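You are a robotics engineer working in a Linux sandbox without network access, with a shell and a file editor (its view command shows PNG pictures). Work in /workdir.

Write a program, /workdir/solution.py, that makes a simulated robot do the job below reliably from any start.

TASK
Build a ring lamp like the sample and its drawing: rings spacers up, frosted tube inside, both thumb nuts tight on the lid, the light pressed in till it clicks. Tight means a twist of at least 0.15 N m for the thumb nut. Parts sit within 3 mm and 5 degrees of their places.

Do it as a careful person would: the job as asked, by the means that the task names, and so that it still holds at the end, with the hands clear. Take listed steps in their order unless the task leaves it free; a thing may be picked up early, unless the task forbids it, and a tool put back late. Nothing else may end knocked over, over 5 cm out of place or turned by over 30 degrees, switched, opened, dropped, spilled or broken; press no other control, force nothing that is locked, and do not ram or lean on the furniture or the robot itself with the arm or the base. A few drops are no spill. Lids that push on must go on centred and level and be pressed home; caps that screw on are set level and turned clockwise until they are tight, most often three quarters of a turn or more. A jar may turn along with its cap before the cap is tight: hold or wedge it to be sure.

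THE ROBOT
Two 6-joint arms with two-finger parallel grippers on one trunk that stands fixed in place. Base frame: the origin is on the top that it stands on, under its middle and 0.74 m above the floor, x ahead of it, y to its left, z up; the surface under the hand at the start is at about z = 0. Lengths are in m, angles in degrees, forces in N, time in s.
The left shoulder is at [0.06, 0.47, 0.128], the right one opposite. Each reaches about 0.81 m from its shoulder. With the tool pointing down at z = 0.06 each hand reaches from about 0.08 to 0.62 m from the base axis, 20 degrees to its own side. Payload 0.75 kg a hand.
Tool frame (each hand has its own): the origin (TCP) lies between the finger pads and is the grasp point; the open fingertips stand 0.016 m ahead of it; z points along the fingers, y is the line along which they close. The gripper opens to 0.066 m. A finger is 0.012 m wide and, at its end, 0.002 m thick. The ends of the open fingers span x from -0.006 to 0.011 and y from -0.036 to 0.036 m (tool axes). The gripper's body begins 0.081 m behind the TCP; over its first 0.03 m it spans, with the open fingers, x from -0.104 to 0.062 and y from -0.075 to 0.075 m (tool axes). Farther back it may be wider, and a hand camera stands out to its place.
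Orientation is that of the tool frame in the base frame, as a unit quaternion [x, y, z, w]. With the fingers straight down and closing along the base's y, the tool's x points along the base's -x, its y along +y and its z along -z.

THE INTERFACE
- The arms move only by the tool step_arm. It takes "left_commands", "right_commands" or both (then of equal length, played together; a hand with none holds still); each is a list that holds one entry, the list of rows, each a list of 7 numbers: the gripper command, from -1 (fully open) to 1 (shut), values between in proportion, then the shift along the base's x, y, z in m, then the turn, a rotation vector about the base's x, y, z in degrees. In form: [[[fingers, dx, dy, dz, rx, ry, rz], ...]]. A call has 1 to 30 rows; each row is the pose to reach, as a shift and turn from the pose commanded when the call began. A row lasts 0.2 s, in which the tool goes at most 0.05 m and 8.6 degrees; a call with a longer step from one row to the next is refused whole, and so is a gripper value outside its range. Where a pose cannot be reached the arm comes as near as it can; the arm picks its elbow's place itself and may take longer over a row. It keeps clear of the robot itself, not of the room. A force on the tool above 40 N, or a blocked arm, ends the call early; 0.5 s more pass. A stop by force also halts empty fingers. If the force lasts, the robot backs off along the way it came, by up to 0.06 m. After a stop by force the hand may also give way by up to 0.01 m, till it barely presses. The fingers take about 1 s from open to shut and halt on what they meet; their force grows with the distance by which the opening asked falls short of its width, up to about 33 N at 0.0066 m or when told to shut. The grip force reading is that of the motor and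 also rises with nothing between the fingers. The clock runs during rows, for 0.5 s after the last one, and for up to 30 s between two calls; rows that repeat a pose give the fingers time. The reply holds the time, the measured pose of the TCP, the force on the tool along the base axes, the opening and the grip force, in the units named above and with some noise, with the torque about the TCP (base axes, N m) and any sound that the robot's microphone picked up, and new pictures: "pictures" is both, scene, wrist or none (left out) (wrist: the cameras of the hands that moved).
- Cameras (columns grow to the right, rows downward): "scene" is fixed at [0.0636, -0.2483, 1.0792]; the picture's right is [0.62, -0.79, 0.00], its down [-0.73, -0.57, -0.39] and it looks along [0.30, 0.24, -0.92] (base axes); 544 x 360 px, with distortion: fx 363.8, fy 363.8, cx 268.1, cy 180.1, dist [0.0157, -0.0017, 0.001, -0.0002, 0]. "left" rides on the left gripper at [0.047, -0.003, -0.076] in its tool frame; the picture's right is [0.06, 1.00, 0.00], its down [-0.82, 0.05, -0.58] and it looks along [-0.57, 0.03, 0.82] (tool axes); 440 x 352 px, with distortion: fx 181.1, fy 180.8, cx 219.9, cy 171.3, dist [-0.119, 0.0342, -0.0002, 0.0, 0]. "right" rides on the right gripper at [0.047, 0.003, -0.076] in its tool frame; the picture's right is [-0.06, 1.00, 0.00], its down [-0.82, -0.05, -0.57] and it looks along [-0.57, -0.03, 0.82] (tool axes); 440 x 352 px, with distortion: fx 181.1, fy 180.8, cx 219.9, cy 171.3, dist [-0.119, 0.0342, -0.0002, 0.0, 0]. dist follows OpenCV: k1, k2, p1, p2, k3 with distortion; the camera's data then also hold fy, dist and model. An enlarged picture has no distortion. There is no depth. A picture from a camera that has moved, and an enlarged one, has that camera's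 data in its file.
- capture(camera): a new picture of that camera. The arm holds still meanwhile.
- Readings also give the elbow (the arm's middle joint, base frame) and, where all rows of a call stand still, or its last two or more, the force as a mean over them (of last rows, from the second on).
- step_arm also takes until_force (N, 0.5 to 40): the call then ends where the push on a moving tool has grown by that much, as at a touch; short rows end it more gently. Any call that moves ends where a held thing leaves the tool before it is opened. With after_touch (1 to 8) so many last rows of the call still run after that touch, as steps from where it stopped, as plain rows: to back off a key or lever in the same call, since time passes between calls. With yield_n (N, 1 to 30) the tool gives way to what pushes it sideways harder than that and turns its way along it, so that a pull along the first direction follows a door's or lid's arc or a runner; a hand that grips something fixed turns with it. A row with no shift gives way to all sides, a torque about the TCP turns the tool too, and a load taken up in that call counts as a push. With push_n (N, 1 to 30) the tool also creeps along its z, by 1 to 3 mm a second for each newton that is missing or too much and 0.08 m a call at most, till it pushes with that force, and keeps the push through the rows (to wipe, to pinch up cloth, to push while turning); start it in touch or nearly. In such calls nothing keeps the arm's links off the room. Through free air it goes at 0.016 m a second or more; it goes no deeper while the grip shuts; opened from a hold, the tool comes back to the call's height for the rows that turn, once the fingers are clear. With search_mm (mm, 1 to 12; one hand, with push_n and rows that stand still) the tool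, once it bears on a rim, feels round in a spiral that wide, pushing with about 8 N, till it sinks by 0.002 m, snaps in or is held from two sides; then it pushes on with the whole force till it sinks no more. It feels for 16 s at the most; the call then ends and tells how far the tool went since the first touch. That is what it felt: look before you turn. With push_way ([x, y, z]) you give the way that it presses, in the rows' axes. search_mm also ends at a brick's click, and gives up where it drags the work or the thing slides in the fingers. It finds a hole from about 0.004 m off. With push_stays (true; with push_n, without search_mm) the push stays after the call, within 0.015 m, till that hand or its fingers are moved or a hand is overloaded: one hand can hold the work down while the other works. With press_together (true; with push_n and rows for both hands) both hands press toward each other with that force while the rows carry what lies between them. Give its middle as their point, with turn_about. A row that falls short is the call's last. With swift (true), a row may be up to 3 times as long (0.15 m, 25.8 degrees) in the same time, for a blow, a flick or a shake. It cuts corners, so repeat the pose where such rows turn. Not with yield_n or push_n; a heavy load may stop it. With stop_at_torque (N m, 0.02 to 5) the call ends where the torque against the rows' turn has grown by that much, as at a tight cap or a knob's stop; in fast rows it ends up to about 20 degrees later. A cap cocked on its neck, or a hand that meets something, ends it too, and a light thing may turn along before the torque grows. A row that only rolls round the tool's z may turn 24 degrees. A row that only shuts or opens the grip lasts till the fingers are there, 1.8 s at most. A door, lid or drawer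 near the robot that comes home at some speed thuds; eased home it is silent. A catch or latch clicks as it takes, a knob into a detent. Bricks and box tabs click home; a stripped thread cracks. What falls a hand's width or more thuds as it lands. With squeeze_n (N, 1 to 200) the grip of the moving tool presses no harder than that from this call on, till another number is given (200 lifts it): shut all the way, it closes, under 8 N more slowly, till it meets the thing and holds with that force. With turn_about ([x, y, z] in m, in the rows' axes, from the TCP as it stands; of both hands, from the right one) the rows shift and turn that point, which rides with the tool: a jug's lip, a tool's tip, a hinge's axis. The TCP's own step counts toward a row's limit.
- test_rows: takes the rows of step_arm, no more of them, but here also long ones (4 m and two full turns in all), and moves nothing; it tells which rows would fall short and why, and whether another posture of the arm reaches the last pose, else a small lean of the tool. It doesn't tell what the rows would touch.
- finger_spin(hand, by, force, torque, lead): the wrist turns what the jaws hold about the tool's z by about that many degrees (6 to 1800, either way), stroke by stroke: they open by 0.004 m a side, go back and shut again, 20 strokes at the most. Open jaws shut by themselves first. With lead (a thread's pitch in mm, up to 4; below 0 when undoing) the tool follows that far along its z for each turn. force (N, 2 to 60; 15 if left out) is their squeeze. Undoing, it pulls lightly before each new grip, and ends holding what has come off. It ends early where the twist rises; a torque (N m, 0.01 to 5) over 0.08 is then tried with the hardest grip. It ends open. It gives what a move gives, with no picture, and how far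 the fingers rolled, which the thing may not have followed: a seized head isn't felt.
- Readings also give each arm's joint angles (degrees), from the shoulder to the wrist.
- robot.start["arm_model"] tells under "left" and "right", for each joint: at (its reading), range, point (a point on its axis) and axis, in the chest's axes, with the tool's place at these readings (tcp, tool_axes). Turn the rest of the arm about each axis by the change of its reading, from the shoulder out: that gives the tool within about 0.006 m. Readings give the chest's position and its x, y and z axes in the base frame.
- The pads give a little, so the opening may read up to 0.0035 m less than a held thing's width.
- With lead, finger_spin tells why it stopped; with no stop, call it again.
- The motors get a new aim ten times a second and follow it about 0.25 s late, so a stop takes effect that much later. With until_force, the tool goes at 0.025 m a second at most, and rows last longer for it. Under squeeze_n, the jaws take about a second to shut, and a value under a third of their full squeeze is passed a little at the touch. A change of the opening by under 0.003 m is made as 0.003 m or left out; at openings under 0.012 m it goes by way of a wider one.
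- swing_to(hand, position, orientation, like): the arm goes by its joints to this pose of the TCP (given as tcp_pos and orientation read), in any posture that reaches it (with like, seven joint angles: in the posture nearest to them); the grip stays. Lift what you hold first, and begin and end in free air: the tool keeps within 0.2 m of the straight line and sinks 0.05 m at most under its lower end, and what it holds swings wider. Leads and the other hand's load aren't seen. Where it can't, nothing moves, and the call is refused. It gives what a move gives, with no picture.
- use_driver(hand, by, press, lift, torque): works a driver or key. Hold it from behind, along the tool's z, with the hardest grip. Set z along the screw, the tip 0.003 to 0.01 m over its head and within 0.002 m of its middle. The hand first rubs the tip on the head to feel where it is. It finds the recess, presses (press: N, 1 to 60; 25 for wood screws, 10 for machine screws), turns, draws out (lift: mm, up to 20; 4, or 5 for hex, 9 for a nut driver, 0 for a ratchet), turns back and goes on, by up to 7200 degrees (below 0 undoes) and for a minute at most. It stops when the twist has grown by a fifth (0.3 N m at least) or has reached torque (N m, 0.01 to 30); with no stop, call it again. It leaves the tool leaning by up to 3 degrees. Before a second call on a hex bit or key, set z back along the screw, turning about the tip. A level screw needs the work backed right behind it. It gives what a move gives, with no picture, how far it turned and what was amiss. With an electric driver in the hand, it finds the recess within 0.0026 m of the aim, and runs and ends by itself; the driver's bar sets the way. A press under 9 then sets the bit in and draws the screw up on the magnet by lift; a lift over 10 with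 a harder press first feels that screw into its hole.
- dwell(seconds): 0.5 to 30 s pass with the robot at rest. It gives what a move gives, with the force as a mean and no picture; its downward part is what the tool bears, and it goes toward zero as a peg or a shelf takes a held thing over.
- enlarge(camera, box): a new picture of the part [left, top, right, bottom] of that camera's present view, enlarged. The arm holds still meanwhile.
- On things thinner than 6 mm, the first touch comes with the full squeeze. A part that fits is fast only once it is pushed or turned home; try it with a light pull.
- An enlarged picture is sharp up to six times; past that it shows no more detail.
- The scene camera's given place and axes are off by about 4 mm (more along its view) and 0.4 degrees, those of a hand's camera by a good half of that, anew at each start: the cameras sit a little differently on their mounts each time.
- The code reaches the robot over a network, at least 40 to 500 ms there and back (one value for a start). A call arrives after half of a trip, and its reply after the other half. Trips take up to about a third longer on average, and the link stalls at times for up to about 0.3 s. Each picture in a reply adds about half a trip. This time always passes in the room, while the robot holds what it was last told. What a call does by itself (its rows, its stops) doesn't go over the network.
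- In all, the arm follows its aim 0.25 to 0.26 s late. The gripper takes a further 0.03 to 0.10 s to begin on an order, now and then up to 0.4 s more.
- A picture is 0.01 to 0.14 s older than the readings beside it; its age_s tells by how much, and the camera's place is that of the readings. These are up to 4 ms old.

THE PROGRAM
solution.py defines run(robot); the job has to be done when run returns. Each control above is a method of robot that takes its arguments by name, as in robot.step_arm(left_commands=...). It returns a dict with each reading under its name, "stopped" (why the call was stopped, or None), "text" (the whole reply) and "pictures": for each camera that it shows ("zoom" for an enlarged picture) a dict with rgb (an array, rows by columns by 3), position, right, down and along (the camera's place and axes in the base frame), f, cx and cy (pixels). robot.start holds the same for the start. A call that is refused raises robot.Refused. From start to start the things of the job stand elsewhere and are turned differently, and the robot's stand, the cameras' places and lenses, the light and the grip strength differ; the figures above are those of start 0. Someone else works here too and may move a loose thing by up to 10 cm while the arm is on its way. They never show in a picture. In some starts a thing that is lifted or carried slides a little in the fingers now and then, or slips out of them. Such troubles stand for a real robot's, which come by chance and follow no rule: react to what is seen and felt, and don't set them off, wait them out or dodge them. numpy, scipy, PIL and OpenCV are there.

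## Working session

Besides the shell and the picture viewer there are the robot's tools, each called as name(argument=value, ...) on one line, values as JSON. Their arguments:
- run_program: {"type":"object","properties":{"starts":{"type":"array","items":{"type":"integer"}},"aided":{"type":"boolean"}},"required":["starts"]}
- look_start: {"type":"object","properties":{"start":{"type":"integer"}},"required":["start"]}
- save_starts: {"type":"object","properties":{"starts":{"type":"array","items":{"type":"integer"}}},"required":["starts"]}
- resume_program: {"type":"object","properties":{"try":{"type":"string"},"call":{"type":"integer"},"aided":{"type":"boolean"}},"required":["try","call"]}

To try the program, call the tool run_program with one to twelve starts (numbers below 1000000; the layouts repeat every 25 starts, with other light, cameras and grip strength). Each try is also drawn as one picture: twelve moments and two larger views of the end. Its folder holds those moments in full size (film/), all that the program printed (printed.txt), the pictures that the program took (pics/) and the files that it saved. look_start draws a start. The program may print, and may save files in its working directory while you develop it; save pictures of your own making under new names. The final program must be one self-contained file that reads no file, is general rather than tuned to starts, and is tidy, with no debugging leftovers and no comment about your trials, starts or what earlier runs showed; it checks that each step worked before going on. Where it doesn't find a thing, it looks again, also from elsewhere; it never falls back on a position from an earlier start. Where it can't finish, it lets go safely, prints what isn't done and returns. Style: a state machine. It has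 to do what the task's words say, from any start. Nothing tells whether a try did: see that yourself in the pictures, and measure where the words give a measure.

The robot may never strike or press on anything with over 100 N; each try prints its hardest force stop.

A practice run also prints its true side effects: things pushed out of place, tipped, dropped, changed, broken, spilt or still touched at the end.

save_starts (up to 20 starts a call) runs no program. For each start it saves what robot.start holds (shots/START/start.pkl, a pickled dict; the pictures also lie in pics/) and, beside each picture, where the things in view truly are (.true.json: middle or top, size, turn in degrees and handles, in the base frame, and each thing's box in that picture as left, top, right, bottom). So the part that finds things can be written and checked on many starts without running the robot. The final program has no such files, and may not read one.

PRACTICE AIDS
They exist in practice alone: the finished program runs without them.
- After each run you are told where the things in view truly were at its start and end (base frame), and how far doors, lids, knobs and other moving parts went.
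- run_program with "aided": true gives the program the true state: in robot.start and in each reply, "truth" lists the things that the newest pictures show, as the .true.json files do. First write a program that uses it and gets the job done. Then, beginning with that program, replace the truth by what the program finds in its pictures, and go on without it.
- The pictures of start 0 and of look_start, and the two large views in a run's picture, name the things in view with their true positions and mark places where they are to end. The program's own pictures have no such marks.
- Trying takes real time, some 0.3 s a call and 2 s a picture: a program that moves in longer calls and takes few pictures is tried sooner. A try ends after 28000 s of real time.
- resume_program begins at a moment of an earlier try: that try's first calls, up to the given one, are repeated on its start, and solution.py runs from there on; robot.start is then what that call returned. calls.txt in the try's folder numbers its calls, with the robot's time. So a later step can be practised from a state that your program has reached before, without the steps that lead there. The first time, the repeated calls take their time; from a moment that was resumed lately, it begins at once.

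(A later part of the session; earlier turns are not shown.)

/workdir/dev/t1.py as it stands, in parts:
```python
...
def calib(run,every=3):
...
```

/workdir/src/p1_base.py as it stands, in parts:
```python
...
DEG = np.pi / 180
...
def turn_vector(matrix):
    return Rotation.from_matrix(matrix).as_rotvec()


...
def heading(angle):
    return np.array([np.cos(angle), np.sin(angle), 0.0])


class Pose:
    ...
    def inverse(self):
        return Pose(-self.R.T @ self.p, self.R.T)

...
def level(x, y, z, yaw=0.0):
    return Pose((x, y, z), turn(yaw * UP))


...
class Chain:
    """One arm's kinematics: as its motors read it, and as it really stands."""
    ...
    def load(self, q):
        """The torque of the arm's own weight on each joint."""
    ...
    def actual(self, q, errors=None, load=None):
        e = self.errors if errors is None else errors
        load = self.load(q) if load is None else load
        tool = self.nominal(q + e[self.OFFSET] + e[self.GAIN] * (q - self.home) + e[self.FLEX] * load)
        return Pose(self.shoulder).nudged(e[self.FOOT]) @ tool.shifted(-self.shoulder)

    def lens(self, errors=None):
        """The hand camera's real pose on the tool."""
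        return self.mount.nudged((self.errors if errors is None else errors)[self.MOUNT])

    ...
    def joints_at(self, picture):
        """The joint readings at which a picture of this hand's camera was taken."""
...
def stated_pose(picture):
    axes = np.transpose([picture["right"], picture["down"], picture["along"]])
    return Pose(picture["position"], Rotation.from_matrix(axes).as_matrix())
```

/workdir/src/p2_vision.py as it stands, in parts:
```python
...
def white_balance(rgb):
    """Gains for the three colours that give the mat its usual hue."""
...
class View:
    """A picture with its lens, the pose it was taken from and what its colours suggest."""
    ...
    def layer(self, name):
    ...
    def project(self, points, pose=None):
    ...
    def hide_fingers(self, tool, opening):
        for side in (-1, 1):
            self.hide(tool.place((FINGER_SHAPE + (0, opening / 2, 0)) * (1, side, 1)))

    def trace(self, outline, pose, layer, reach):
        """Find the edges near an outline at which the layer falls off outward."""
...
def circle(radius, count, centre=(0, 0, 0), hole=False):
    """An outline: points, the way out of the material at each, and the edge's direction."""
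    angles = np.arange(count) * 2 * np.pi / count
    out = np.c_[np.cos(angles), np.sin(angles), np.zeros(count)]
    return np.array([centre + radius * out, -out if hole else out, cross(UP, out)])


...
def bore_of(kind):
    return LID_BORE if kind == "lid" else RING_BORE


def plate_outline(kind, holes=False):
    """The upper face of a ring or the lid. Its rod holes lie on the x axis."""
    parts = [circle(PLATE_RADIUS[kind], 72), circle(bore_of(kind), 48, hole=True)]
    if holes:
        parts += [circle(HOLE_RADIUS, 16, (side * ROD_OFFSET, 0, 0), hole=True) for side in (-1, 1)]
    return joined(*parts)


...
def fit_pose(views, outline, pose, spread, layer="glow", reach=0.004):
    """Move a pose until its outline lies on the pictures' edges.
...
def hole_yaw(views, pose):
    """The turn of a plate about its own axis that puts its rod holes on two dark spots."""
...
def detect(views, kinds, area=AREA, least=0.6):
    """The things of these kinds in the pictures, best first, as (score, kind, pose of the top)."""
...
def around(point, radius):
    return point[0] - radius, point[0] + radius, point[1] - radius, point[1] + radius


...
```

```bash
cd /workdir; cat src/p2_vision.py
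```

```text
# ------------------------------------------------------------------ pictures

MAT_COLOUR = np.array([0.835, 1.0, 0.78])
FINGER_SHAPE = np.array([(x, y, z) for z, xs, ys in [(0.018, (-0.008, 0.009), (-0.001, 0.004)),
                                                     (-0.03, (-0.026, 0.026), (-0.001, 0.02)),
                                                     (-0.06, (-0.03, 0.03), (-0.001, 0.026))]
                         for x in xs for y in ys])


def white_balance(rgb):
    """Gains for the three colours that give the mat its usual hue."""
    pixels = cv2.blur(rgb, (3, 3)).reshape(-1, 3).astype(float)
    mat = pixels[(pixels[:, 1] > pixels[:, 0] + 5) & (pixels[:, 1] > np.maximum(pixels[:, 2], 45))]
    if len(mat) < 2000:
        return np.ones(3)
    return MAT_COLOUR / np.median(mat / mat[:, 1:2], axis=0)


def ramp(values, low, high):
    return np.clip((values - low) / (high - low), 0, 1)


class View:
    """A picture with its lens, the pose it was taken from and what its colours suggest."""

    def __init__(self, picture, pose, gains):
        self.pose = pose
        self.focal = np.array([picture["f"], picture.get("fy", picture["f"])])
        self.centre = np.array([picture["cx"], picture["cy"]])
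        self.distortion = np.array(picture.get("dist", np.zeros(5)), float)
        self.rgb = (picture["rgb"] * gains).astype(np.float32)
        self.size = np.array(self.rgb.shape[1::-1])
        self.clear = np.ones(self.rgb.shape[:2], np.float32)
        self.bloom = 0.0
        self.layers = {}

    def layer(self, name):
        if name not in self.layers:
            r, g, b = cv2.split(cv2.GaussianBlur(self.rgb, (0, 0), 0.6))
            warm, blue = np.log((r + 4) / (g + 4)), np.log((b + 4) / (g + 4))
            green = ramp(-warm, 0.04, 0.11) * ramp(-blue, 0.04, 0.11) * ramp(blue, -0.6, -0.45)
            glow = r - 0.4 * g - 0.4 * b
            self.layers[name] = {
                "glow": lambda: glow,
                "bright": lambda: (r + g + b) / 3,
                "red": lambda: r,
                "wood": lambda: ramp(warm - blue, 0.3, 0.45) * ramp(warm, -0.04, 0.03) * ramp(r, 45, 65) * ramp(
                    glow / np.maximum(cv2.dilate(glow, np.ones((5, 5))), 1), 0.35, 0.6),
                "mat": lambda: green,
                "brass": lambda: ramp(warm, -0.06, 0.0) * ramp(r, 50, 70) * np.maximum(
                    ramp(-blue, 0.4, 0.6), ramp(r, 215, 240)),
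                "grey": lambda: (1 - green) * ramp(blue, -0.3, -0.2),
                "spot": lambda: ramp(r / np.maximum(cv2.morphologyEx(r, cv2.MORPH_OPEN, self.probe()), 8), 1.2, 1.45),
                "white": lambda: (1 - green) * ramp(blue, -0.33, -0.23) * ramp(g, 60, 85),
            }[name]().astype(np.float32)
        return self.layers[name]

    def probe(self):
        """A patch somewhat wider than the pale spot on the light."""
        width = int(np.clip(0.02 * self.focal[0] / max(self.pose.p[2] - LIGHT_HEIGHT, 0.05), 5, 60)) | 1
        return np.ones((width, width), np.uint8)

    def project(self, points, pose=None):
        pose = pose or self.pose
        local = (np.asarray(points) - pose.p) @ pose.R
        flat = local[..., :2] / np.maximum(local[..., 2:], 0.2 * np.linalg.norm(local, axis=-1, keepdims=True))
        r2 = (flat ** 2).sum(-1, keepdims=True)
        k1, k2, p1, p2, k3 = self.distortion
        skew = 2 * flat.prod(-1, keepdims=True) * (p1, p2) + (r2 + 2 * flat ** 2) * (p2, p1)
        return (flat * (1 + r2 * (k1 + r2 * (k2 + r2 * k3))) + skew) * self.focal + self.centre

    def rays(self, pixels):
        matrix = np.array([[self.focal[0], 0, self.centre[0]], [0, self.focal[1], self.centre[1]], [0, 0, 1]])
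        flat = cv2.undistortPoints(np.asarray(pixels, float).reshape(-1, 1, 2), matrix, self.distortion)[:, 0]
        return np.c_[flat, np.ones(len(flat))]

    def sample(self, image, pixels):
        return ndimage.map_coordinates(image, np.moveaxis(pixels[..., ::-1], -1, 0), order=1)

    def hide(self, points):
        """Leave out the part of the picture that a convex thing covers."""
        hull = cv2.convexHull(np.clip(self.project(points), -9999, 9999).astype(np.int32))
        cv2.fillConvexPoly(self.clear, hull, 0.0)

    def hide_fingers(self, tool, opening):
        for side in (-1, 1):
            self.hide(tool.place((FINGER_SHAPE + (0, opening / 2, 0)) * (1, side, 1)))

    def trace(self, outline, pose, layer, reach):
        """Find the edges near an outline at which the layer falls off outward."""
        points, outward, along = pose.place(outline[0]), outline[1] @ pose.R.T, outline[2] @ pose.R.T
        pixels = self.project(points)
        normals = unit((self.project(points + 1e-4 * along) - pixels)[:, ::-1] * (1, -1))
        normals *= np.sign(((self.project(points + 1e-4 * outward) - pixels) * normals).sum(1))[:, None]
        steps = np.arange(-np.ceil(reach) - 1.5, np.ceil(reach) + 1.6, 0.5)
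        lines = pixels[:, None] + normals[:, None] * steps[:, None]
        profile = self.sample(self.layer(layer), lines)
        drop, steps = profile[:, :-4] - profile[:, 4:], steps[2:-2]
        best = 1 + np.argmax((drop * np.exp(-0.3 * (steps / reach) ** 2))[:, 1:-1], axis=1)
        before, peak, after = (drop[np.arange(len(best)), best + k] for k in (-1, 0, 1))
        offsets = steps[best] + 0.25 * np.clip((after - before) / np.maximum(2 * peak - before - after, 1e-6), -2, 2)
        seen = self.sample(self.clear, lines).min(axis=1) > 0.9
        found = seen & (peak > 9) & (peak >= np.maximum(before, after))
        return Edges(outline[0][found], (pixels + normals * offsets[:, None])[found], normals[found], seen.sum())


@dataclass
class Edges:
    """Points of an outline, and the picture's edges that were found for them."""
    points: np.ndarray
    pixels: np.ndarray
    normals: np.ndarray
    seen: int

    def misses(self, view, pose, camera=None):
        return ((view.project(pose.place(self.points), camera) - self.pixels) * self.normals).sum(1)


# ------------------------------------------------------------------ outlines

def circle(radius, count, centre=(0, 0, 0), hole=False):
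    """An outline: points, the way out of the material at each, and the edge's direction."""
    angles = np.arange(count) * 2 * np.pi / count
    out = np.c_[np.cos(angles), np.sin(angles), np.zeros(count)]
    return np.array([centre + radius * out, -out if hole else out, cross(UP, out)])


def joined(*outlines):
    return np.concatenate(outlines, axis=1)


def bore_of(kind):
    return LID_BORE if kind == "lid" else RING_BORE


def plate_outline(kind, holes=False):
    """The upper face of a ring or the lid. Its rod holes lie on the x axis."""
    parts = [circle(PLATE_RADIUS[kind], 72), circle(bore_of(kind), 48, hole=True)]
    if holes:
        parts += [circle(HOLE_RADIUS, 16, (side * ROD_OFFSET, 0, 0), hole=True) for side in (-1, 1)]
    return joined(*parts)


def jacobian_of(function, count, step=1e-6):
    base = function(np.zeros(count))
    return base, np.transpose([(function(step * e) - base) / step for e in np.eye(count)])


@dataclass
class Fit:
    pose: Pose
    share: float
    count: int


def fit_pose(views, outline, pose, spread, layer="glow", reach=0.004):
    """Move a pose until its outline lies on the pictures' edges.

    spread tells how far it may go along and about the base axes; reach, how far
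    from the outline the first edges are sought. The outline may be a function of
    the camera's place in the thing's own axes.
    """
    start, spread = pose, np.r_[spread, 0.3]
    for narrowing in (1, 0.6, 0.3, 0.15, 0.05, 0.05):
        traced = []
        for view in views:
            width = max(2.0, narrowing * reach * view.focal[0] / np.linalg.norm(view.pose.p - pose.p))
            shape = outline(pose.inverse().place(view.pose.p)) if callable(outline) else outline
            traced.append((view, view.trace(shape, pose, layer, width), width))
        scale = np.concatenate([np.full(len(e.points), 0.25 * w) for _, e, w in traced])
        if len(scale) < 8:
            return Fit(pose, 0.0, 0)
        misses, J = jacobian_of(lambda x: np.concatenate(
            [e.misses(v, pose.nudged(x)) + v.bloom + x[6] for v, e, _ in traced]), 7)
        moved, step = np.r_[start.twist_to(pose), 0], np.zeros(7)
        for _ in range(5):
            weights = 1 / (1 + ((misses + J @ step) / scale) ** 2) ** 2 / scale ** 2
            step = -np.linalg.solve((J.T * weights) @ J + np.diag(spread ** -2),
                                    (J.T * weights) @ misses + moved / spread ** 2)
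        pose = pose.nudged(step)
    good = int((np.abs(misses + J @ step) < 0.8).sum())
    return Fit(pose, good / max(1, sum(e.seen for _, e, _ in traced)), good)


FLAT = np.array([0.02, 0.02, 1e-6, 1e-6, 1e-6, 1e-6])
FLAT_TURNING = np.array([0.02, 0.02, 1e-6, 1e-6, 1e-6, 0.2])
FREE = np.array([0.02, 0.02, 0.02, 0.2, 0.2, 0.2])


def hole_yaw(views, pose):
    """The turn of a plate about its own axis that puts its rod holes on two dark spots."""
    angles = np.arange(180) * DEG
    ring = np.stack([ROD_OFFSET * np.c_[np.cos(angles + a), np.sin(angles + a), 0 * angles] for a in (0, np.pi)])
    spot, around = circle(0.55 * HOLE_RADIUS, 8)[0], circle(1.7 * HOLE_RADIUS, 12)[0]
    total, weight = np.zeros((2, 180)), np.full((2, 180), 1e-6)
    for view in views:
        inner, outer = (view.project(pose.place(ring[:, :, None] + s)) for s in (spot, around))
        seen = view.sample(view.clear, outer).min(-1) > 0.9
        face = np.percentile(view.sample(view.layer("glow"), outer), 25, axis=-1)
        total += seen * (1 - np.percentile(view.sample(view.layer("glow"), inner), 80, axis=-1)
                         / np.maximum(face, 20)) * (face > 20)
        weight += seen
    score = ndimage.gaussian_filter1d((total / weight).sum(0), 1.5, mode="wrap")
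    return angles[np.argmax(score)], score.max() / 2


# ----------------------------------------------------------------- detection

CELL = 0.002
AREA = (0.04, 0.70, -0.66, 0.68)


def plate_zones(kind, top=PLATE_THICKNESS):
    inner, outer = bore_of(kind), PLATE_RADIUS[kind]
    return [("wood", False, top, 0, inner - 0.004), ("wood", True, top, inner + 0.002, inner + 0.008),
            ("wood", True, top, outer - 0.006, outer - 0.002), ("wood", False, top, outer + 0.002, outer + 0.006)]


# Each kind is a set of bands round its middle: (layer, expected there, height, inner radius, outer radius).
# The first band lies on the thing's top.
PATTERNS = {kind: plate_zones(kind) for kind in PLATE_RADIUS}
PATTERNS["base"] = [("wood", True, BASE_TOP, 0, 0.022), ("wood", True, BASE_TOP, 0.044, 0.053),
                    ("wood", False, BASE_TOP, 0.059, 0.065)]
PATTERNS["nut"] = [("brass", True, NUT_HEIGHT, 0.005, 0.0095), ("brass", False, NUT_HEIGHT, 0.016, 0.021),
                   ("mat", True, NUT_HEIGHT, 0.022, 0.03)]
PATTERNS["light"] = [("grey", True, LIGHT_HEIGHT, 0, 0.015), ("spot", True, LIGHT_HEIGHT, 0, 0.004),
                     ("spot", False, LIGHT_HEIGHT, 0.01, 0.014), ("mat", True, LIGHT_HEIGHT, 0.026, 0.036)]
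PATTERNS["tube"] = [("white", False, TUBE_LENGTH, 0.034, 0.05), ("white", True, 0.095, 0.012, 0.021),
                    ("white", True, 0.055, 0.012, 0.021), ("white", True, 0.02, 0.012, 0.021),
                    ("white", False, 0.02, 0.05, 0.07)]


def band(inner, outer):
    half = int(outer / CELL) + 1
    radius = np.hypot(*np.mgrid[-half:half + 1, -half:half + 1]) * CELL
    kernel = ((radius >= inner) & (radius <= outer)).astype(np.float32)
    return kernel / kernel.sum()


def top_view(views, layer, height, area):
    """A layer of the pictures laid on a level plane, and how well each cell was seen."""
    x, y = np.meshgrid(np.arange(area[0], area[1], CELL), np.arange(area[2], area[3], CELL), indexing="ij")
    cells = np.stack([x, y, np.full_like(x, height)], -1)
    total, weight = np.zeros(x.shape, np.float32), np.zeros(x.shape, np.float32)
    for view in views:
        pixels = view.project(cells).astype(np.float32)
        steep = unit(view.pose.p - cells)[..., 2]
        seen = cv2.remap(view.clear, pixels, None, cv2.INTER_LINEAR) * ramp(steep, 0.5, 1.0) ** 2
        total += seen * cv2.remap(view.layer(layer), pixels, None, cv2.INTER_LINEAR)
        weight += seen
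    return total / np.maximum(weight, 1e-6), (weight > 0.003).astype(np.float32)


def detect(views, kinds, area=AREA, least=0.6):
    """The things of these kinds in the pictures, best first, as (score, kind, pose of the top)."""
    maps, found = {}, []
    for kind in kinds:
        scores = []
        for layer, expected, height, inner, outer in PATTERNS[kind]:
            if (layer, height) not in maps:
                maps[layer, height] = top_view(views, layer, height, area)
            image, seen = maps[layer, height]
            cover = cv2.filter2D(seen, -1, band(inner, outer), borderType=cv2.BORDER_CONSTANT)
            mean = cv2.filter2D(image * seen, -1, band(inner, outer), borderType=cv2.BORDER_CONSTANT)
            mean /= np.maximum(cover, 1e-3)
            scores.append((mean if expected else 1 - mean) * (cover > 0.55))
        score = 0.7 * np.min(scores, axis=0) + 0.3 * np.mean(scores, axis=0)
        for i, j in np.argwhere((score > least) & (score == ndimage.maximum_filter(score, 9))):
            top = level(area[0] + i * CELL, area[2] + j * CELL, PATTERNS[kind][0][2])
            found.append((float(score[i, j]), kind, top))
    kept = []
    for candidate in sorted(found, key=lambda c: -c[0]):
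        if all(apart(candidate[2].p, other[2].p) > 0.022 for other in kept):
            kept.append(candidate)
    return kept


def around(point, radius):
    return point[0] - radius, point[0] + radius, point[1] - radius, point[1] + radius


# --------------------------------------------------------------- calibration

def levelled(view):
    """The camera's pose, tipped so that the rings' bores come out round and of the right size."""
    mask = (view.layer("wood") > 0.5).astype(np.uint8)
    contours, family = cv2.findContours(mask, cv2.RETR_CCOMP, cv2.CHAIN_APPROX_NONE)
    bores = [c[:, 0] for c, f in zip(contours, family[0] if contours else []) if f[3] >= 0 and len(c) > 40]
    bores = [view.rays(c[::len(c) // 20]) for c in bores if view.sample(view.clear, c).min() > 0.9]

    def score(pose):
        total = 0.0
        for rays in bores:
            rays = rays @ pose.R.T
            if unit(rays)[:, 2].max() > -0.4:
                continue
            points = rays[:, :2] / rays[:, 2:] * (PLATE_THICKNESS - pose.p[2])
            middle = np.linalg.lstsq(np.c_[2 * points, np.ones(len(points))], (points ** 2).sum(1), rcond=None)[0]
            misfit = np.mean((np.linalg.norm(points - middle[:2], axis=1) - RING_BORE - 0.0005) ** 2)
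            total += 1 / (1 + misfit / 0.0012 ** 2)
        return total

    best = view.pose
    for step, span in ((3 * DEG, 4), (DEG, 2), (0.3 * DEG, 2)):
        tips = itertools.product(np.arange(-span, span + 1) * step, repeat=2)
        best = max((best.nudged(np.array([0, 0, 0, a, b, 0])) for a, b in tips), key=score)
    return best


@dataclass
class Sighting:
    """A calibration picture: whose it is, the joint readings, and the edges of each landmark in it."""
    chain: Chain
    q: np.ndarray
    view: View
    edges: dict


def adjust(chains, sightings, landmarks, tolerance):
    """One step of fitting the arms' errors and the landmarks' places to all edges at once."""
    size = len(Chain.SPREAD)
    spread = np.r_[np.tile(Chain.SPREAD, len(chains)), np.full(2 * len(landmarks), 0.1)]
    H = np.diag(spread ** -2)
    g = np.r_[np.concatenate([c.errors for c in chains]), np.zeros(2 * len(landmarks))] / spread ** 2
    slack = np.diag(np.repeat([0.0002, 0.03 * DEG], 3) ** -2)
    for s in sightings:
        chain, load = s.chain, s.chain.load(s.q)
        camera = chain.actual(s.q) @ chain.lens()
        _, motion = jacobian_of(lambda e: camera.twist_to(
            chain.actual(s.q, chain.errors + e, load) @ chain.lens(chain.errors + e)), size)
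        first = size * chains.index(chain)
        local_H, local_g = np.zeros((len(g) + 6,) * 2), np.zeros(len(g) + 6)
        for index, edges in s.edges.items():
            misses, J = jacobian_of(lambda x: edges.misses(s.view, landmarks[index][1], camera.nudged(x)), 6)
            misses = misses + chain.errors[Chain.BLOOM]
            rows = np.zeros((len(misses), len(local_g)))
            rows[:, first:first + size], rows[:, first + Chain.BLOOM], rows[:, -6:] = J @ motion, 1, J
            column = size * len(chains) + 2 * index
            rows[:, column:column + 2] = -J[:, :2]
            weights = 1 / (1 + (misses / tolerance) ** 2) ** 2 / tolerance ** 2
            local_H += (rows.T * weights) @ rows
            local_g += (rows.T * weights) @ misses
        give = local_H[:-6, -6:] @ np.linalg.inv(local_H[-6:, -6:] + slack)
        H += local_H[:-6, :-6] - give @ local_H[-6:, :-6]
        g += local_g[:-6] - give @ local_g[-6:]
    step = -np.linalg.solve(H * np.outer(spread, spread), g * spread) * spread
    for k, chain in enumerate(chains):
        chain.errors = chain.errors + step[k * size:(k + 1) * size]
    for index, (_, pose) in enumerate(landmarks):
        pose.p[:2] += step[size * len(chains) + 2 * index:][:2]
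    for s in sightings:
        s.view.pose, s.view.bloom = s.chain.actual(s.q) @ s.chain.lens(), s.chain.errors[Chain.BLOOM]


def calibrate(chains, sightings):
    """Learn the arms' errors from pictures of the rings. Returns the share of edges that then fit."""
    bore = circle(RING_BORE, 48, hole=True)
    for rough in (True, False):
        landmarks = []
        for s in sightings:
            s.edges = {}
            if rough:
                s.view.pose = levelled(s.view)
            for _, kind, pose in detect([s.view], RING_RADIUS, around(s.view.pose.p, 0.4), 0.75):
                outline = bore if rough else plate_outline(kind)
                fit = fit_pose([s.view], outline, pose, FLAT)
                near = [i for i, (k, p) in enumerate(landmarks)
                        if apart(p.p, fit.pose.p) < (0.08 if k == kind else 0.045)]
                if fit.count > 20:
                    landmarks += [] if near else [(kind, fit.pose)]
                    s.edges[near[0] if near else len(landmarks) - 1] = s.view.trace(outline, fit.pose, "glow", 3)
        for tolerance in (40, 20, 10, 5, 3, 2, 1):
            adjust(chains, sightings, landmarks, tolerance)
    return refine(chains, sightings)


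def refine(chains, sightings):
    """Improve a rough calibration with all rings in all pictures."""
    landmarks = [(kind, pose) for _, kind, pose in detect([s.view for s in sightings], PLATE_RADIUS, least=0.75)]
    for reach, tolerance in ((4, 1.5), (3, 0.7), (2, 0.4), (2, 0.4)):
        for s in sightings:
            s.edges = {i: s.view.trace(plate_outline(kind), pose, "glow", reach)
                       for i, (kind, pose) in enumerate(landmarks) if unit(s.view.pose.p - pose.p)[2] > 0.55}
            s.edges = {i: e for i, e in s.edges.items() if len(e.points) > 30}
        adjust(chains, sightings, landmarks, tolerance)
    shares = []
    for chain in chains:
        misses = [e.misses(s.view, landmarks[i][1]) + s.view.bloom
                  for s in sightings if s.chain is chain for i, e in s.edges.items()]
        shares.append(np.mean(np.abs(np.concatenate(misses)) < 0.5) if len(misses) > 8 else 0.0)
    return min(shares)
```

```bash
cd /workdir; cat dev/t1.py; cat dev/common.py; cat dev/mont.py; cat dev/layouts.py; ls runs/006_start8 runs/006_start8/pics | head -80
```

```text
import sys,pickle,time; import numpy as np
exec(open('/workdir/src/p1_base.py').read()+open('/workdir/src/p2_vision.py').read())
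np.set_printoptions(linewidth=200,suppress=True,precision=2)
def calib(run,every=3):
    log=pickle.load(open(f'/workdir/runs/{run}/log.pkl','rb')); st=log[0][2]
    ch={h:Chain(st,h) for h in HANDS}; gains={h:white_balance(st['pictures'][h]['rgb']) for h in HANDS}; S=[]
    T={(t['name'],tuple(t['centre'])):t for l in log for t in l[2].get('truth',[])}
    for name,kw,r,cmd in log[1::every]:
        for h in HANDS:
            if h in r.get('pictures',{}):
                c=ch[h]; q=c.joints_at(r['pictures'][h]); v=View(r['pictures'][h],c.actual(q)@c.lens(),gains[h]); v.hide_fingers(c.actual(q),0.066); S.append(Sighting(c,q,v,{}))
    t=time.time(); sh=calibrate(list(ch.values()),S); print(run,len(S),'share',sh,time.time()-t)
    return ch,gains,S,list(T.values())
if __name__=='__main__':
  for run in sys.argv[1:]:
    ch,gains,S,T=calib(run)
    for c in ch.values(): e=c.errors; print('off',e[:6]/DEG,'gain',e[6:12]*100,'flex',e[12:18]/DEG,'\n  foot',e[18:21]*1e3,e[21:24]/DEG,'mount',e[24:27]*1e3,e[27:30]/DEG,e[30])
    t=time.time(); V=[s.view for s in S]
    for sc,k,p in detect(V,PATTERNS,least=0.6)[:17]:
        tt=min(T,key=lambda t:apart(t['centre'],p.p)); ex=''
        if k in PLATE_RADIUS:
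            f=fit_pose(V,plate_outline(k),p,FLAT); p=f.pose; y,s=hole_yaw(V,p); ex=f'{f.share:.2f} yaw {(y/DEG-tt["yaw"]+90)%180-90:.1f} {s:.2f}'
        print(f'{sc:.2f}',k,(p.p[:2]-tt['centre'][:2])*1000,ex,end=' | ')
    print(time.time()-t)
import numpy as np, cv2, pickle
from scipy.spatial.transform import Rotation as Rot
DOWN = np.diag([-1.0, 1.0, -1.0])
def Rz(d): return Rot.from_euler('z', d, degrees=True).as_matrix()
def Ry(d): return Rot.from_euler('y', d, degrees=True).as_matrix()
def Rx(d): return Rot.from_euler('x', d, degrees=True).as_matrix()
def expm(v): return cv2.Rodrigues(np.asarray(v,float))[0]
def logm(R): return Rot.from_matrix(R).as_rotvec()
J6=[0,1,3,4,5,6]
class Kin:
    def __init__(s, start, h):
        m=start['arm_model'][h]; c=np.array([0,0,0.128])
        s.q0=np.radians(np.array(m['at'])[J6]); s.pt=np.array(m['point'])[J6]+c
        a=np.array(m['axis'])[J6]; s.ax=a/np.linalg.norm(a,axis=1)[:,None]
        s.p0=np.array(m['tcp'])+c; s.R0=Rot.from_matrix(np.array(m['tool_axes']).T).as_matrix()
        s.lim=np.radians(np.array(m['range'])[J6])
    def chain(s,q):
        R=np.eye(3); t=np.zeros(3); P=[];A=[]
        for i in range(6):
            P.append(R@s.pt[i]+t); A.append(R@s.ax[i])
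            Ri=expm(s.ax[i]*(q[i]-s.q0[i])); t=t+R@(s.pt[i]-Ri@s.pt[i]); R=R@Ri
        return R@s.p0+t, R@s.R0, np.array(P), np.array(A)
    def fk(s,q): return s.chain(q)[:2]
    def ik(s,p,R,q):
        q=np.array(q,float)
        for _ in range(60):
            pp,RR,P,A=s.chain(q); e=np.r_[p-pp,0.2*logm(R@RR.T)]
            if np.linalg.norm(e)<1e-6: break
            J=np.vstack([np.cross(A,pp-P).T,0.2*A.T])
            dq=np.linalg.solve(J.T@J+1e-6*np.eye(6),J.T@e); dq*=min(1,0.3/np.abs(dq).max()); q=q+dq
            q[2]=max(q[2],np.radians(13))
        return q,np.linalg.norm(e)
class Bot:
    def __init__(s, robot):
        s.r = robot; s.last = robot.start; s.log = []
        s.kin={h:Kin(robot.start,h) for h in ('left','right')} if 'arm_model' in robot.start else None
        s.cmd = {h: [np.array(robot.start[h+'_tcp_pos']), Rot.from_quat(robot.start[h+'_orientation']).as_matrix()] for h in ('left','right')}
        s.grip = {'left': -1, 'right': -1}
        s.log.append(('start',{},robot.start,None))
    def pos(s,h): return np.array(s.last[h+'_tcp_pos'])
    def rot(s,h): return Rot.from_quat(s.last[h+'_orientation']).as_matrix()
    def q(s,h): return np.radians(np.array(s.last[h+'_joint angles'])[J6])
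    def call(s,name,**kw):
        r=getattr(s.r,name)(**kw)
        if 'left_tcp_pos' in r: s.last=r
        s.log.append((name,kw,r,{h:[c.copy() for c in s.cmd[h]] for h in s.cmd}))
        if r.get('stopped'): print('STOPPED',name,r['stopped'])
        return r
    def ok(s,h,p,R):
        q,e=s.kin[h].ik(np.array(p),R,s.q(h)); k=s.kin[h]
        return e<1e-4 and q[2]>np.radians(25) and np.all(q>k.lim[:,0]+0.05) and np.all(q<k.lim[:,1]-0.05)
    def move(s, h, p=None, R=None, grip=None, step=0.04, hold=0, **kw):
        p0,R0 = s.cmd[h]
        p = p0 if p is None else np.array(p,float); R = R0 if R is None else R
        if grip is not None: s.grip[h]=grip
        rv = Rot.from_matrix(R@R0.T).as_rotvec(degrees=True); d = p-p0
        n = max(1,int(np.ceil(max(np.linalg.norm(d)/step, np.linalg.norm(rv)/8))))
        rows=[[s.grip[h],*(d*i/n),*(rv*i/n)] for i in range(1,n+1)]
        rows+= [rows[-1]]*hold
        s.cmd[h]=[p,R]
        return s.call('step_arm',**{h+'_commands':[[list(map(float,r)) for r in rows]]}, **kw)
    def swing(s,h,p,R,**kw):
        s.cmd[h]=[np.array(p,float),R]
        return s.call('swing_to',hand=h,position=list(map(float,p)),orientation=list(map(float,Rot.from_matrix(R).as_quat())),**kw)
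    def save(s,name='log'):
        pickle.dump(s.log,open(name+'.pkl','wb'))
import sys, cv2, numpy as np, os
# usage: mont.py out cols scale files...
out=sys.argv[1]; cols=int(sys.argv[2]); sc=float(sys.argv[3]); fs=sys.argv[4:]
ims=[]
for f in fs:
    im=cv2.imread(f); im=cv2.resize(im,None,fx=sc,fy=sc,interpolation=cv2.INTER_CUBIC if sc>1 else cv2.INTER_AREA)
    cv2.putText(im,os.path.basename(f)[:-4],(3,12),0,0.45,(0,255,255),1); ims.append(im)
H=max(i.shape[0] for i in ims); W=max(i.shape[1] for i in ims)
rows=(len(ims)+cols-1)//cols
m=np.zeros((rows*H,cols*W,3),np.uint8)
for k,i in enumerate(ims): m[k//cols*H:k//cols*H+i.shape[0],k%cols*W:k%cols*W+i.shape[1]]=i
cv2.imwrite(out,m)
import json, numpy as np
for s in range(25):
    T={}
    for c in ['scene','left','right']:
        for t in json.load(open(f'shots/{s}/pics/000_{c}.true.json'))['things']:
            T[(t['name'],tuple(t['centre']))]=t
    print(s,len(T),' | '.join(f"{t['name'].replace('lamp ','').replace(' ring','')[:5]} {t['centre'][0]*1000:.0f},{t['centre'][1]*1000:.0f},{t['yaw']:.0f}"+(f" T{t['tilt']}" if t['tilt'] else '') for t in T.values()))
    if s<3: print({t['name']:t['size'] for t in T.values()})
S=set()
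for s in range(25):
    for t in json.load(open(f'shots/{s}/pics/000_scene.true.json'))['things']: S.add((t['name'],tuple(t['size']),tuple(t['foot_top_z'])))
for x in sorted(S): print(x)
runs/006_start8:
calls.txt
film
film.png
log.pkl
pics
printed.txt
solution.py

runs/006_start8/pics:
000_left.json
000_left.png
000_right.json
000_right.png
000_scene.json
000_scene.png
004_left.json
004_left.png
005_zoom.json
005_zoom.png
006_left.json
006_left.png
007_zoom.json
007_zoom.png
008_left.json
008_left.png
009_zoom.json
009_zoom.png
012_left.json
012_left.png
013_zoom.json
013_zoom.png
014_left.json
014_left.png
015_zoom.json
015_zoom.png
016_left.json
016_left.png
017_zoom.json
017_zoom.png
019_left.json
019_left.png
020_zoom.json
020_zoom.png
021_left.json
021_left.png
022_zoom.json
022_zoom.png
024_left.json
024_left.png
025_zoom.json
025_zoom.png
028_left.json
028_left.png
029_zoom.json
029_zoom.png
032_left.json
032_left.png
033_zoom.json
033_zoom.png
037_left.json
037_left.png
038_zoom.json
038_zoom.png
152_right.json
152_right.png
152_scene.json
152_scene.png
153_right.json
153_right.png
155_right.json
155_right.png
158_right.json
158_right.png
159_left.json
159_left.png
161_right.json
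161_right.png
162_left.json
162_left.png
```

```bash
cd /workdir; python dev/mont.py out/z.png 4 0.9 runs/006_start8/pics/0*_zoom.png; cat dev/e2.py; cat shots/8/pics/000_scene.true.json | head -60
```

```text
def run(robot):
    b=Bot(robot)
    def zoom(h,X,size):
        c=b.call('capture',camera=h)['pictures'][h]; R=np.array([c['right'],c['down'],c['along']]); x=R@(np.array(X)-c['position']); xy=x[:2]/x[2]; r2=xy@xy
        u=xy*(1-0.119*r2+0.0342*r2*r2)*c['f']+[c['cx'],c['cy']]
        box=[max(0,u[0]-size*1.25),max(0,u[1]-size),min(440,u[0]+size*1.25),min(352,u[1]+size)]
        b.call('enlarge',camera=h,box=[int(v) for v in box])
    try:
        h='left'
        b.move('right',[0.25,-0.35,0.25],DOWN)
        b.move(h,[0.27,0.1,0.25],DOWN); 
        b.move(h,[0.27,0.035,0.17],Ry(-30)@DOWN,hold=2); zoom(h,[0.368,0.035,0.15],70); zoom(h,[0.368,0.035,0.02],60); zoom(h,[0.368,0.0,0.15],30)
        b.move(h,[0.25,0.035,0.10],Ry(-45)@DOWN,hold=2); zoom(h,[0.368,0.035,0.02],70); zoom(h,[0.368,0.035,0.15],70);zoom(h,[0.477,-0.015,0.02],30)
        b.move(h,[0.15,0.06,0.06],Ry(-30)@DOWN,hold=2); zoom(h,[0.192,0.061,0.01],30); zoom(h,[0.24,-0.044,0.01],30)
        b.move(h,[0.19,0.061,0.05],DOWN,hold=2); zoom(h,[0.192,0.061,0.01],35)
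        b.move(h,[0.22,0.175,0.05],DOWN,hold=2); zoom(h,[0.22,0.175,0.01],100)
        b.move(h,[0.236,0.3,0.1],DOWN,hold=2);b.move(h,[0.25,0.474,0.05],DOWN,hold=2); zoom(h,[0.236,0.474,0.01],100)
        b.move(h,[0.35,0.25,0.2],DOWN);b.move(h,[0.46,0.07,0.06],Rx(-30)@Rz(-90)@DOWN,hold=2); zoom(h,[0.477,-0.015,0.02],35)
        b.move(h,[0.35,0.25,0.2],DOWN)
        # fine steps
        for ax in range(3):
            for d in [0.001]*8+[-0.001]*16+[0.001]*8:
                p=b.cmd[h][0].copy(); p[ax]+=d*1.5; b.move(h,p)
        # gripper seen by the other hand
        b.move(h,[0.25,0.14,0.2],DOWN); 
        b.move('right',[0.25,-0.12,0.25],Rx(55)@Rz(90)@DOWN,hold=3,pictures='both')
        b.call('capture',camera='right')
        b.move(h,None,Rz(-90)@DOWN,hold=2); b.call('capture',camera='right')
        b.move(h,None,None,grip=0.3,hold=5); b.call('capture',camera='right');b.call('capture',camera='left')
        b.move(h,None,None,grip=1,hold=5); b.call('capture',camera='right');b.call('capture',camera='left')
    finally:
        b.save()
{"time_s": 0.0, "things": [{"name": "lamp base", "centre": [0.368, 0.035, 0.078], "size": [0.112, 0.112, 0.156], "yaw": -92.0, "tilt": 0, "foot_top_z": [0.0, 0.156], "box": [224, 136, 262, 174]}, {"name": "frosted tube", "centre": [0.41, -0.469, 0.055], "size": [0.048, 0.048, 0.11], "yaw": -96.0, "tilt": 0, "foot_top_z": [0.0, 0.11], "box": [405, 123, 437, 153]}, {"name": "lamp lid", "centre": [0.236, 0.474, 0.005], "size": [0.093, 0.093, 0.009], "yaw": -13.0, "tilt": 0, "foot_top_z": [0.0, 0.009], "box": [81, 184, 99, 210]}, {"name": "small lamp ring", "centre": [0.189, -0.142, 0.007], "size": [0.093, 0.093, 0.014], "yaw": -75.0, "tilt": 0, "foot_top_z": [0.0, 0.014], "box": [288, 200, 322, 234]}, {"name": "medium lamp ring", "centre":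 [0.275, 0.33, 0.007], "size": [0.107, 0.107, 0.014], "yaw": -130.0, "tilt": 0, "foot_top_z": [0.0, 0.014], "box": [121, 168, 160, 205]}, {"name": "large lamp ring", "centre": [0.452, -0.139, 0.007], "size": [0.121, 0.121, 0.014], "yaw": -71.0, "tilt": 0, "foot_top_z": [0.0, 0.014], "box": [282, 111, 323, 150]}, {"name": "widest lamp ring", "centre": [0.43, 0.2, 0.007], "size": [0.135, 0.135, 0.014], "yaw": -20.0, "tilt": 0, "foot_top_z": [0.0, 0.014], "box": [169, 127, 208, 158]}, {"name": "widest lamp ring", "centre": [0.259, -0.305, 0.007], "size": [0.135, 0.135, 0.014], "yaw": -95.0, "tilt": 0, "foot_top_z": [0.0, 0.014], "box": [337, 170, 385, 217]}, {"name": "large lamp ring", "centre": [0.44, 0.404, 0.007], "size": [0.121, 0.121, 0.014], "yaw": -41.0, "tilt": 0, "foot_top_z": [0.0, 0.014], "box": [99, 113, 142, 152]}, {"name": "medium lamp ring", "centre": [0.548, -0.32, 0.007], "size": [0.107, 0.107, 0.014], "yaw": -108.0, "tilt": 0, "foot_top_z": [0.0, 0.014], "box": [347, 84, 380, 114]}, {"name": "small lamp ring", "centre": [0.22, 0.175, 0.007], "size": [0.093, 0.093, 0.014], "yaw": -161.0, "tilt": 0, "foot_top_z": [0.0, 0.014], "box": [177, 189, 211, 222]}, {"name": "thumb nut", "centre": [0.192, 0.061, 0.008], "size": [0.024, 0.024, 0.016], "yaw": -129.0, "tilt": 0, "foot_top_z": [0.0, 0.016], "box": [229, 211, 237, 220]}, {"name": "thumb nut", "centre": [0.24, -0.044, 0.008], "size": [0.024, 0.024, 0.016], "yaw": -79.0, "tilt": 0, "foot_top_z": [0.0, 0.016], "box": [266, 194, 275, 203]}, {"name": "lamp light", "centre": [0.477, -0.015, 0.018], "size": [0.036, 0.036, 0.036], "yaw": -75.0, "tilt": 0, "foot_top_z": [0.0, 0.036], "box": [255, 112, 267, 126]}]}
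```

View /workdir/out/z.png

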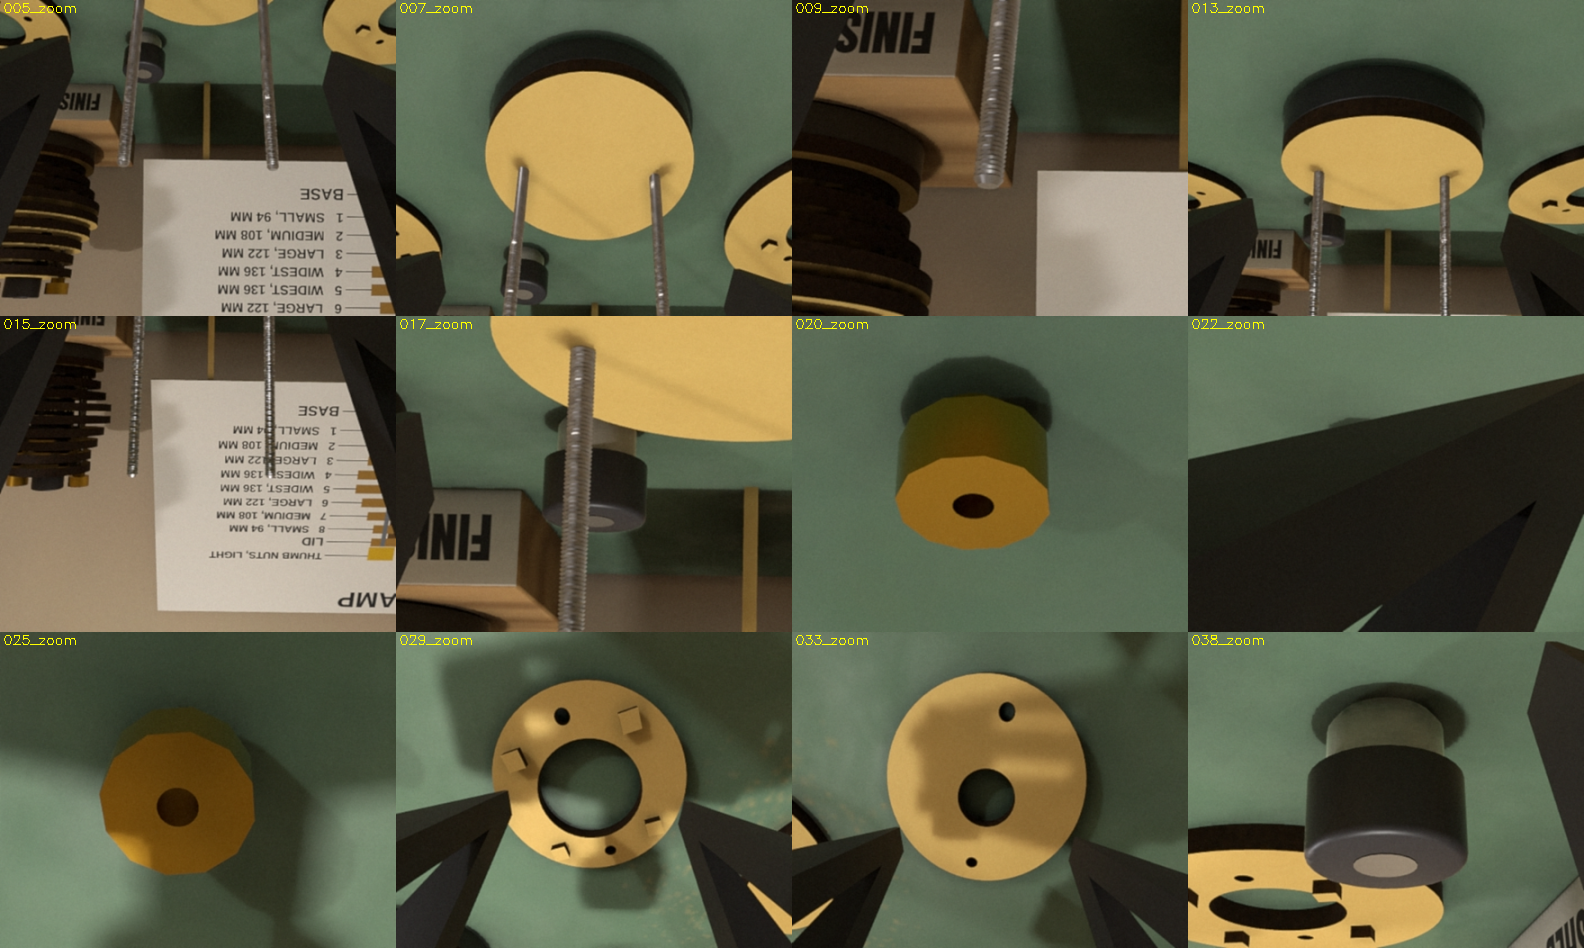

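View /workdir/start0/pics/000_scene.png

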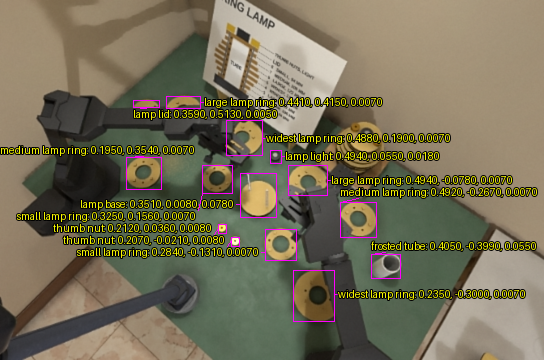

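```bash
cd /workdir; cat > dev/m1.py <<'EOF'
exec(open('/workdir/dev/t1.py').read().split("if __name__")[0])
import os
if os.path.exists('out/cal8.pkl'):
    E=pickle.load(open('out/cal8.pkl','rb'))
else:
    ch,gains,S,T=calib('005_start8',every=1); E={h:ch[h].errors for h in ch}; pickle.dump(E,open('out/cal8.pkl','wb'))
log=pickle.load(open('runs/006_start8/log.pkl','rb')); st=log[0][2]
c=Chain(st,'left'); c.errors=E['left']; g=white_balance(st['pictures']['left']['rgb'])
Z={};F={}
for i,(name,kw,r,cmd) in enumerate(log):
    P=r.get('pictures',{})
    if name=='capture' and 'left' in P:
        q=c.joints_at(P['left']); cam=c.actual(q)@c.lens(); last=P['left']; F[i]=View(last,cam,g); F[i].hide_fingers(c.actual(q),0.066)
    if name=='enlarge':
        z=P['zoom']; rel=stated_pose(last).inverse()@stated_pose(z)
        Z[i]=View(z,cam@rel,g)
        if __name__=='__main__': print(i,kw['box'],z['f'],z['cx'],z['cy'],z.get('fy'),turn_vector(rel.R)/DEG,rel.p*1e3)
EOF
python dev/m1.py
```

```text
005_start8 64 share 0.9844264093002851 48.451470613479614
5 [129, 114, 304, 254] 431.5 228.8 142.3 None [0.   0.   0.01] [-0.1  -0.1   0.04]
7 [145, 35, 295, 155] 482.6 219.7 394.1 None [-0.  0.  0.] [0. 0. 0.]
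9 [145, 153, 220, 213] 1030.4 438.5 106.5 None [-0.  0.  0.] [0. 0. 0.]
12 [132, 44, 307, 184] 420.2 220.9 320.3 None [-0.    0.    0.01] [0. 0. 0.]
14 [127, 153, 302, 293] 420.9 234.0 43.8 None [-0.    0.    0.01] [0. 0. 0.]
16 [153, 111, 228, 171] 1025.8 391.6 352.2 None [-0.    0.    0.01] [0. 0. 0.]
19 [177, 95, 252, 155] 1019.7 251.5 442.4 None [0. 0. 0.] [0. 0. 0.]
21 [79, 121, 154, 181] 937.5 786.8 288.8 None [-0.  0.  0.] [0. 0. 0.]
24 [170, 98, 257, 168] 879.6 252.3 366.8 None [ 0. -0.  0.] [0. 0. 0.]
27 [91, 33, 341, 233] 288.0 227.1 244.5 None [-0.   -0.02  0.01] [0. 0. 0.]
31 [94, 10, 344, 210] 286.2 221.5 284.8 None [ 0.  0. -0.] [ 0.01 -0.08 -0.06]
35 [198, 134, 285, 204] 888.8 110.9 186.9 None [-0. -0. -0.] [0. 0. 0.]
```

```bash
cd /workdir; cat > dev/m2.py <<'EOF'
__name__='x'; exec(open('/workdir/dev/m1.py').read())
from scipy.optimize import least_squares
def rect(v,ctr,z,half,res=0.0002,layer=None):
    a=np.arange(-half,half,res); x,y=np.meshgrid(a+ctr[0],a+ctr[1],indexing='ij')
    px=v.project(np.stack([x,y,np.full_like(x,z)],-1)).astype(np.float32)
    return cv2.remap(v.rgb if layer is None else v.layer(layer),px,None,cv2.INTER_CUBIC)
def fitcirc(views,c0,r0,z,hole,layer='glow',freez=False,reach=(10,6,4,3,3),n=96):
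    x=np.array([c0[0],c0[1],r0,z],float)
    for w in reach:
        tr=[(v,v.trace(circle(x[2],n,hole=hole),level(x[0],x[1],x[3]),layer,w)) for v in views]; r=x[2]
        def f(y):
            return np.concatenate([((v.project(e.points*y[2]/r+[y[0],y[1],y[3] if freez else z])-e.pixels)*e.normals).sum(1) for v,e in tr])
        s=least_squares(f,x,loss='cauchy',f_scale=0.5,x_scale=1e-3); x=s.x
    return x*1e3,np.median(np.abs(s.fun)).round(2),len(s.fun)
for i,kind in ((27,'small'),(31,'lid')):
    v=Z[i]; sc,k,p=detect([F[i-1]],[kind],around(v.pose.p,0.2))[0]; p=fit_pose([v],plate_outline(kind),p,FLAT).pose; y,_=hole_yaw([v],p)
    print(kind,'outer',fitcirc([v],p.p,0.047,0.009,False),'bore',fitcirc([v],p.p,bore_of(kind),0.009,True))
    H=[fitcirc([v],p.p+s*ROD_OFFSET*heading(y),0.0035,0.009,True,reach=(6,4,3,2),n=32) for s in (-1,1)]; print(H,np.linalg.norm(H[0][0][:2]-H[1][0][:2]))
    cv2.imwrite(f'out/r{kind}.png',rect(v,p.p,0.014 if kind=='small' else 0.009,0.055)[...,::-1])
V=[Z[7],Z[12]]
print('base',fitcirc(V,[0.368,0.035],0.056,0.022,False,freez=True,reach=(25,15,8,4,3,3)))
print('nut',fitcirc([Z[19],Z[24]],[0.192,0.061],0.012,0.016,False,freez=False,reach=(25,15,8,4,3,3)))
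print('nut hole',fitcirc([Z[24]],[0.192,0.061],0.003,0.016,True,freez=False,reach=(25,15,8,4,3,3)))
EOF
python dev/m2.py; python dev/mont.py out/z.png 2 1 out/rsmall.png out/rlid.png
```

```text
small outer (array([219.7 , 176.15,  47.78,   9.  ]), np.float64(0.05), 87) bore (array([219.59, 176.15,  26.05,   9.  ]), np.float64(0.04), 95)
[(array([185.13, 164.24,   3.24,   9.  ]), np.float64(0.05), 28), (array([254.21, 187.99,   3.03,   9.  ]), np.float64(0.05), 30)] 73.04951817287498
lid outer (array([235.38, 475.82,  47.8 ,   9.  ]), np.float64(0.05), 93) bore (array([235.3 , 475.77,  13.91,   9.  ]), np.float64(0.05), 89)
[(array([270.97, 467.62,   3.04,   9.  ]), np.float64(0.04), 32), (array([199.68, 483.91,   3.26,   9.  ]), np.float64(0.03), 32)] 73.12884265524605
base (array([368.56,  35.78,  56.58,  26.42]), np.float64(0.18), 175)
nut (array([192.45,  61.57,  11.86,  16.  ]), np.float64(0.66), 118)
nut hole (array([192.4 ,  61.57,   3.24,  16.  ]), np.float64(0.07), 93)[ WARN:0@0.572] global loadsave.cpp:1063 imwrite_ Unsupported depth image for selected encoder is fallbacked to CV_8U.
```

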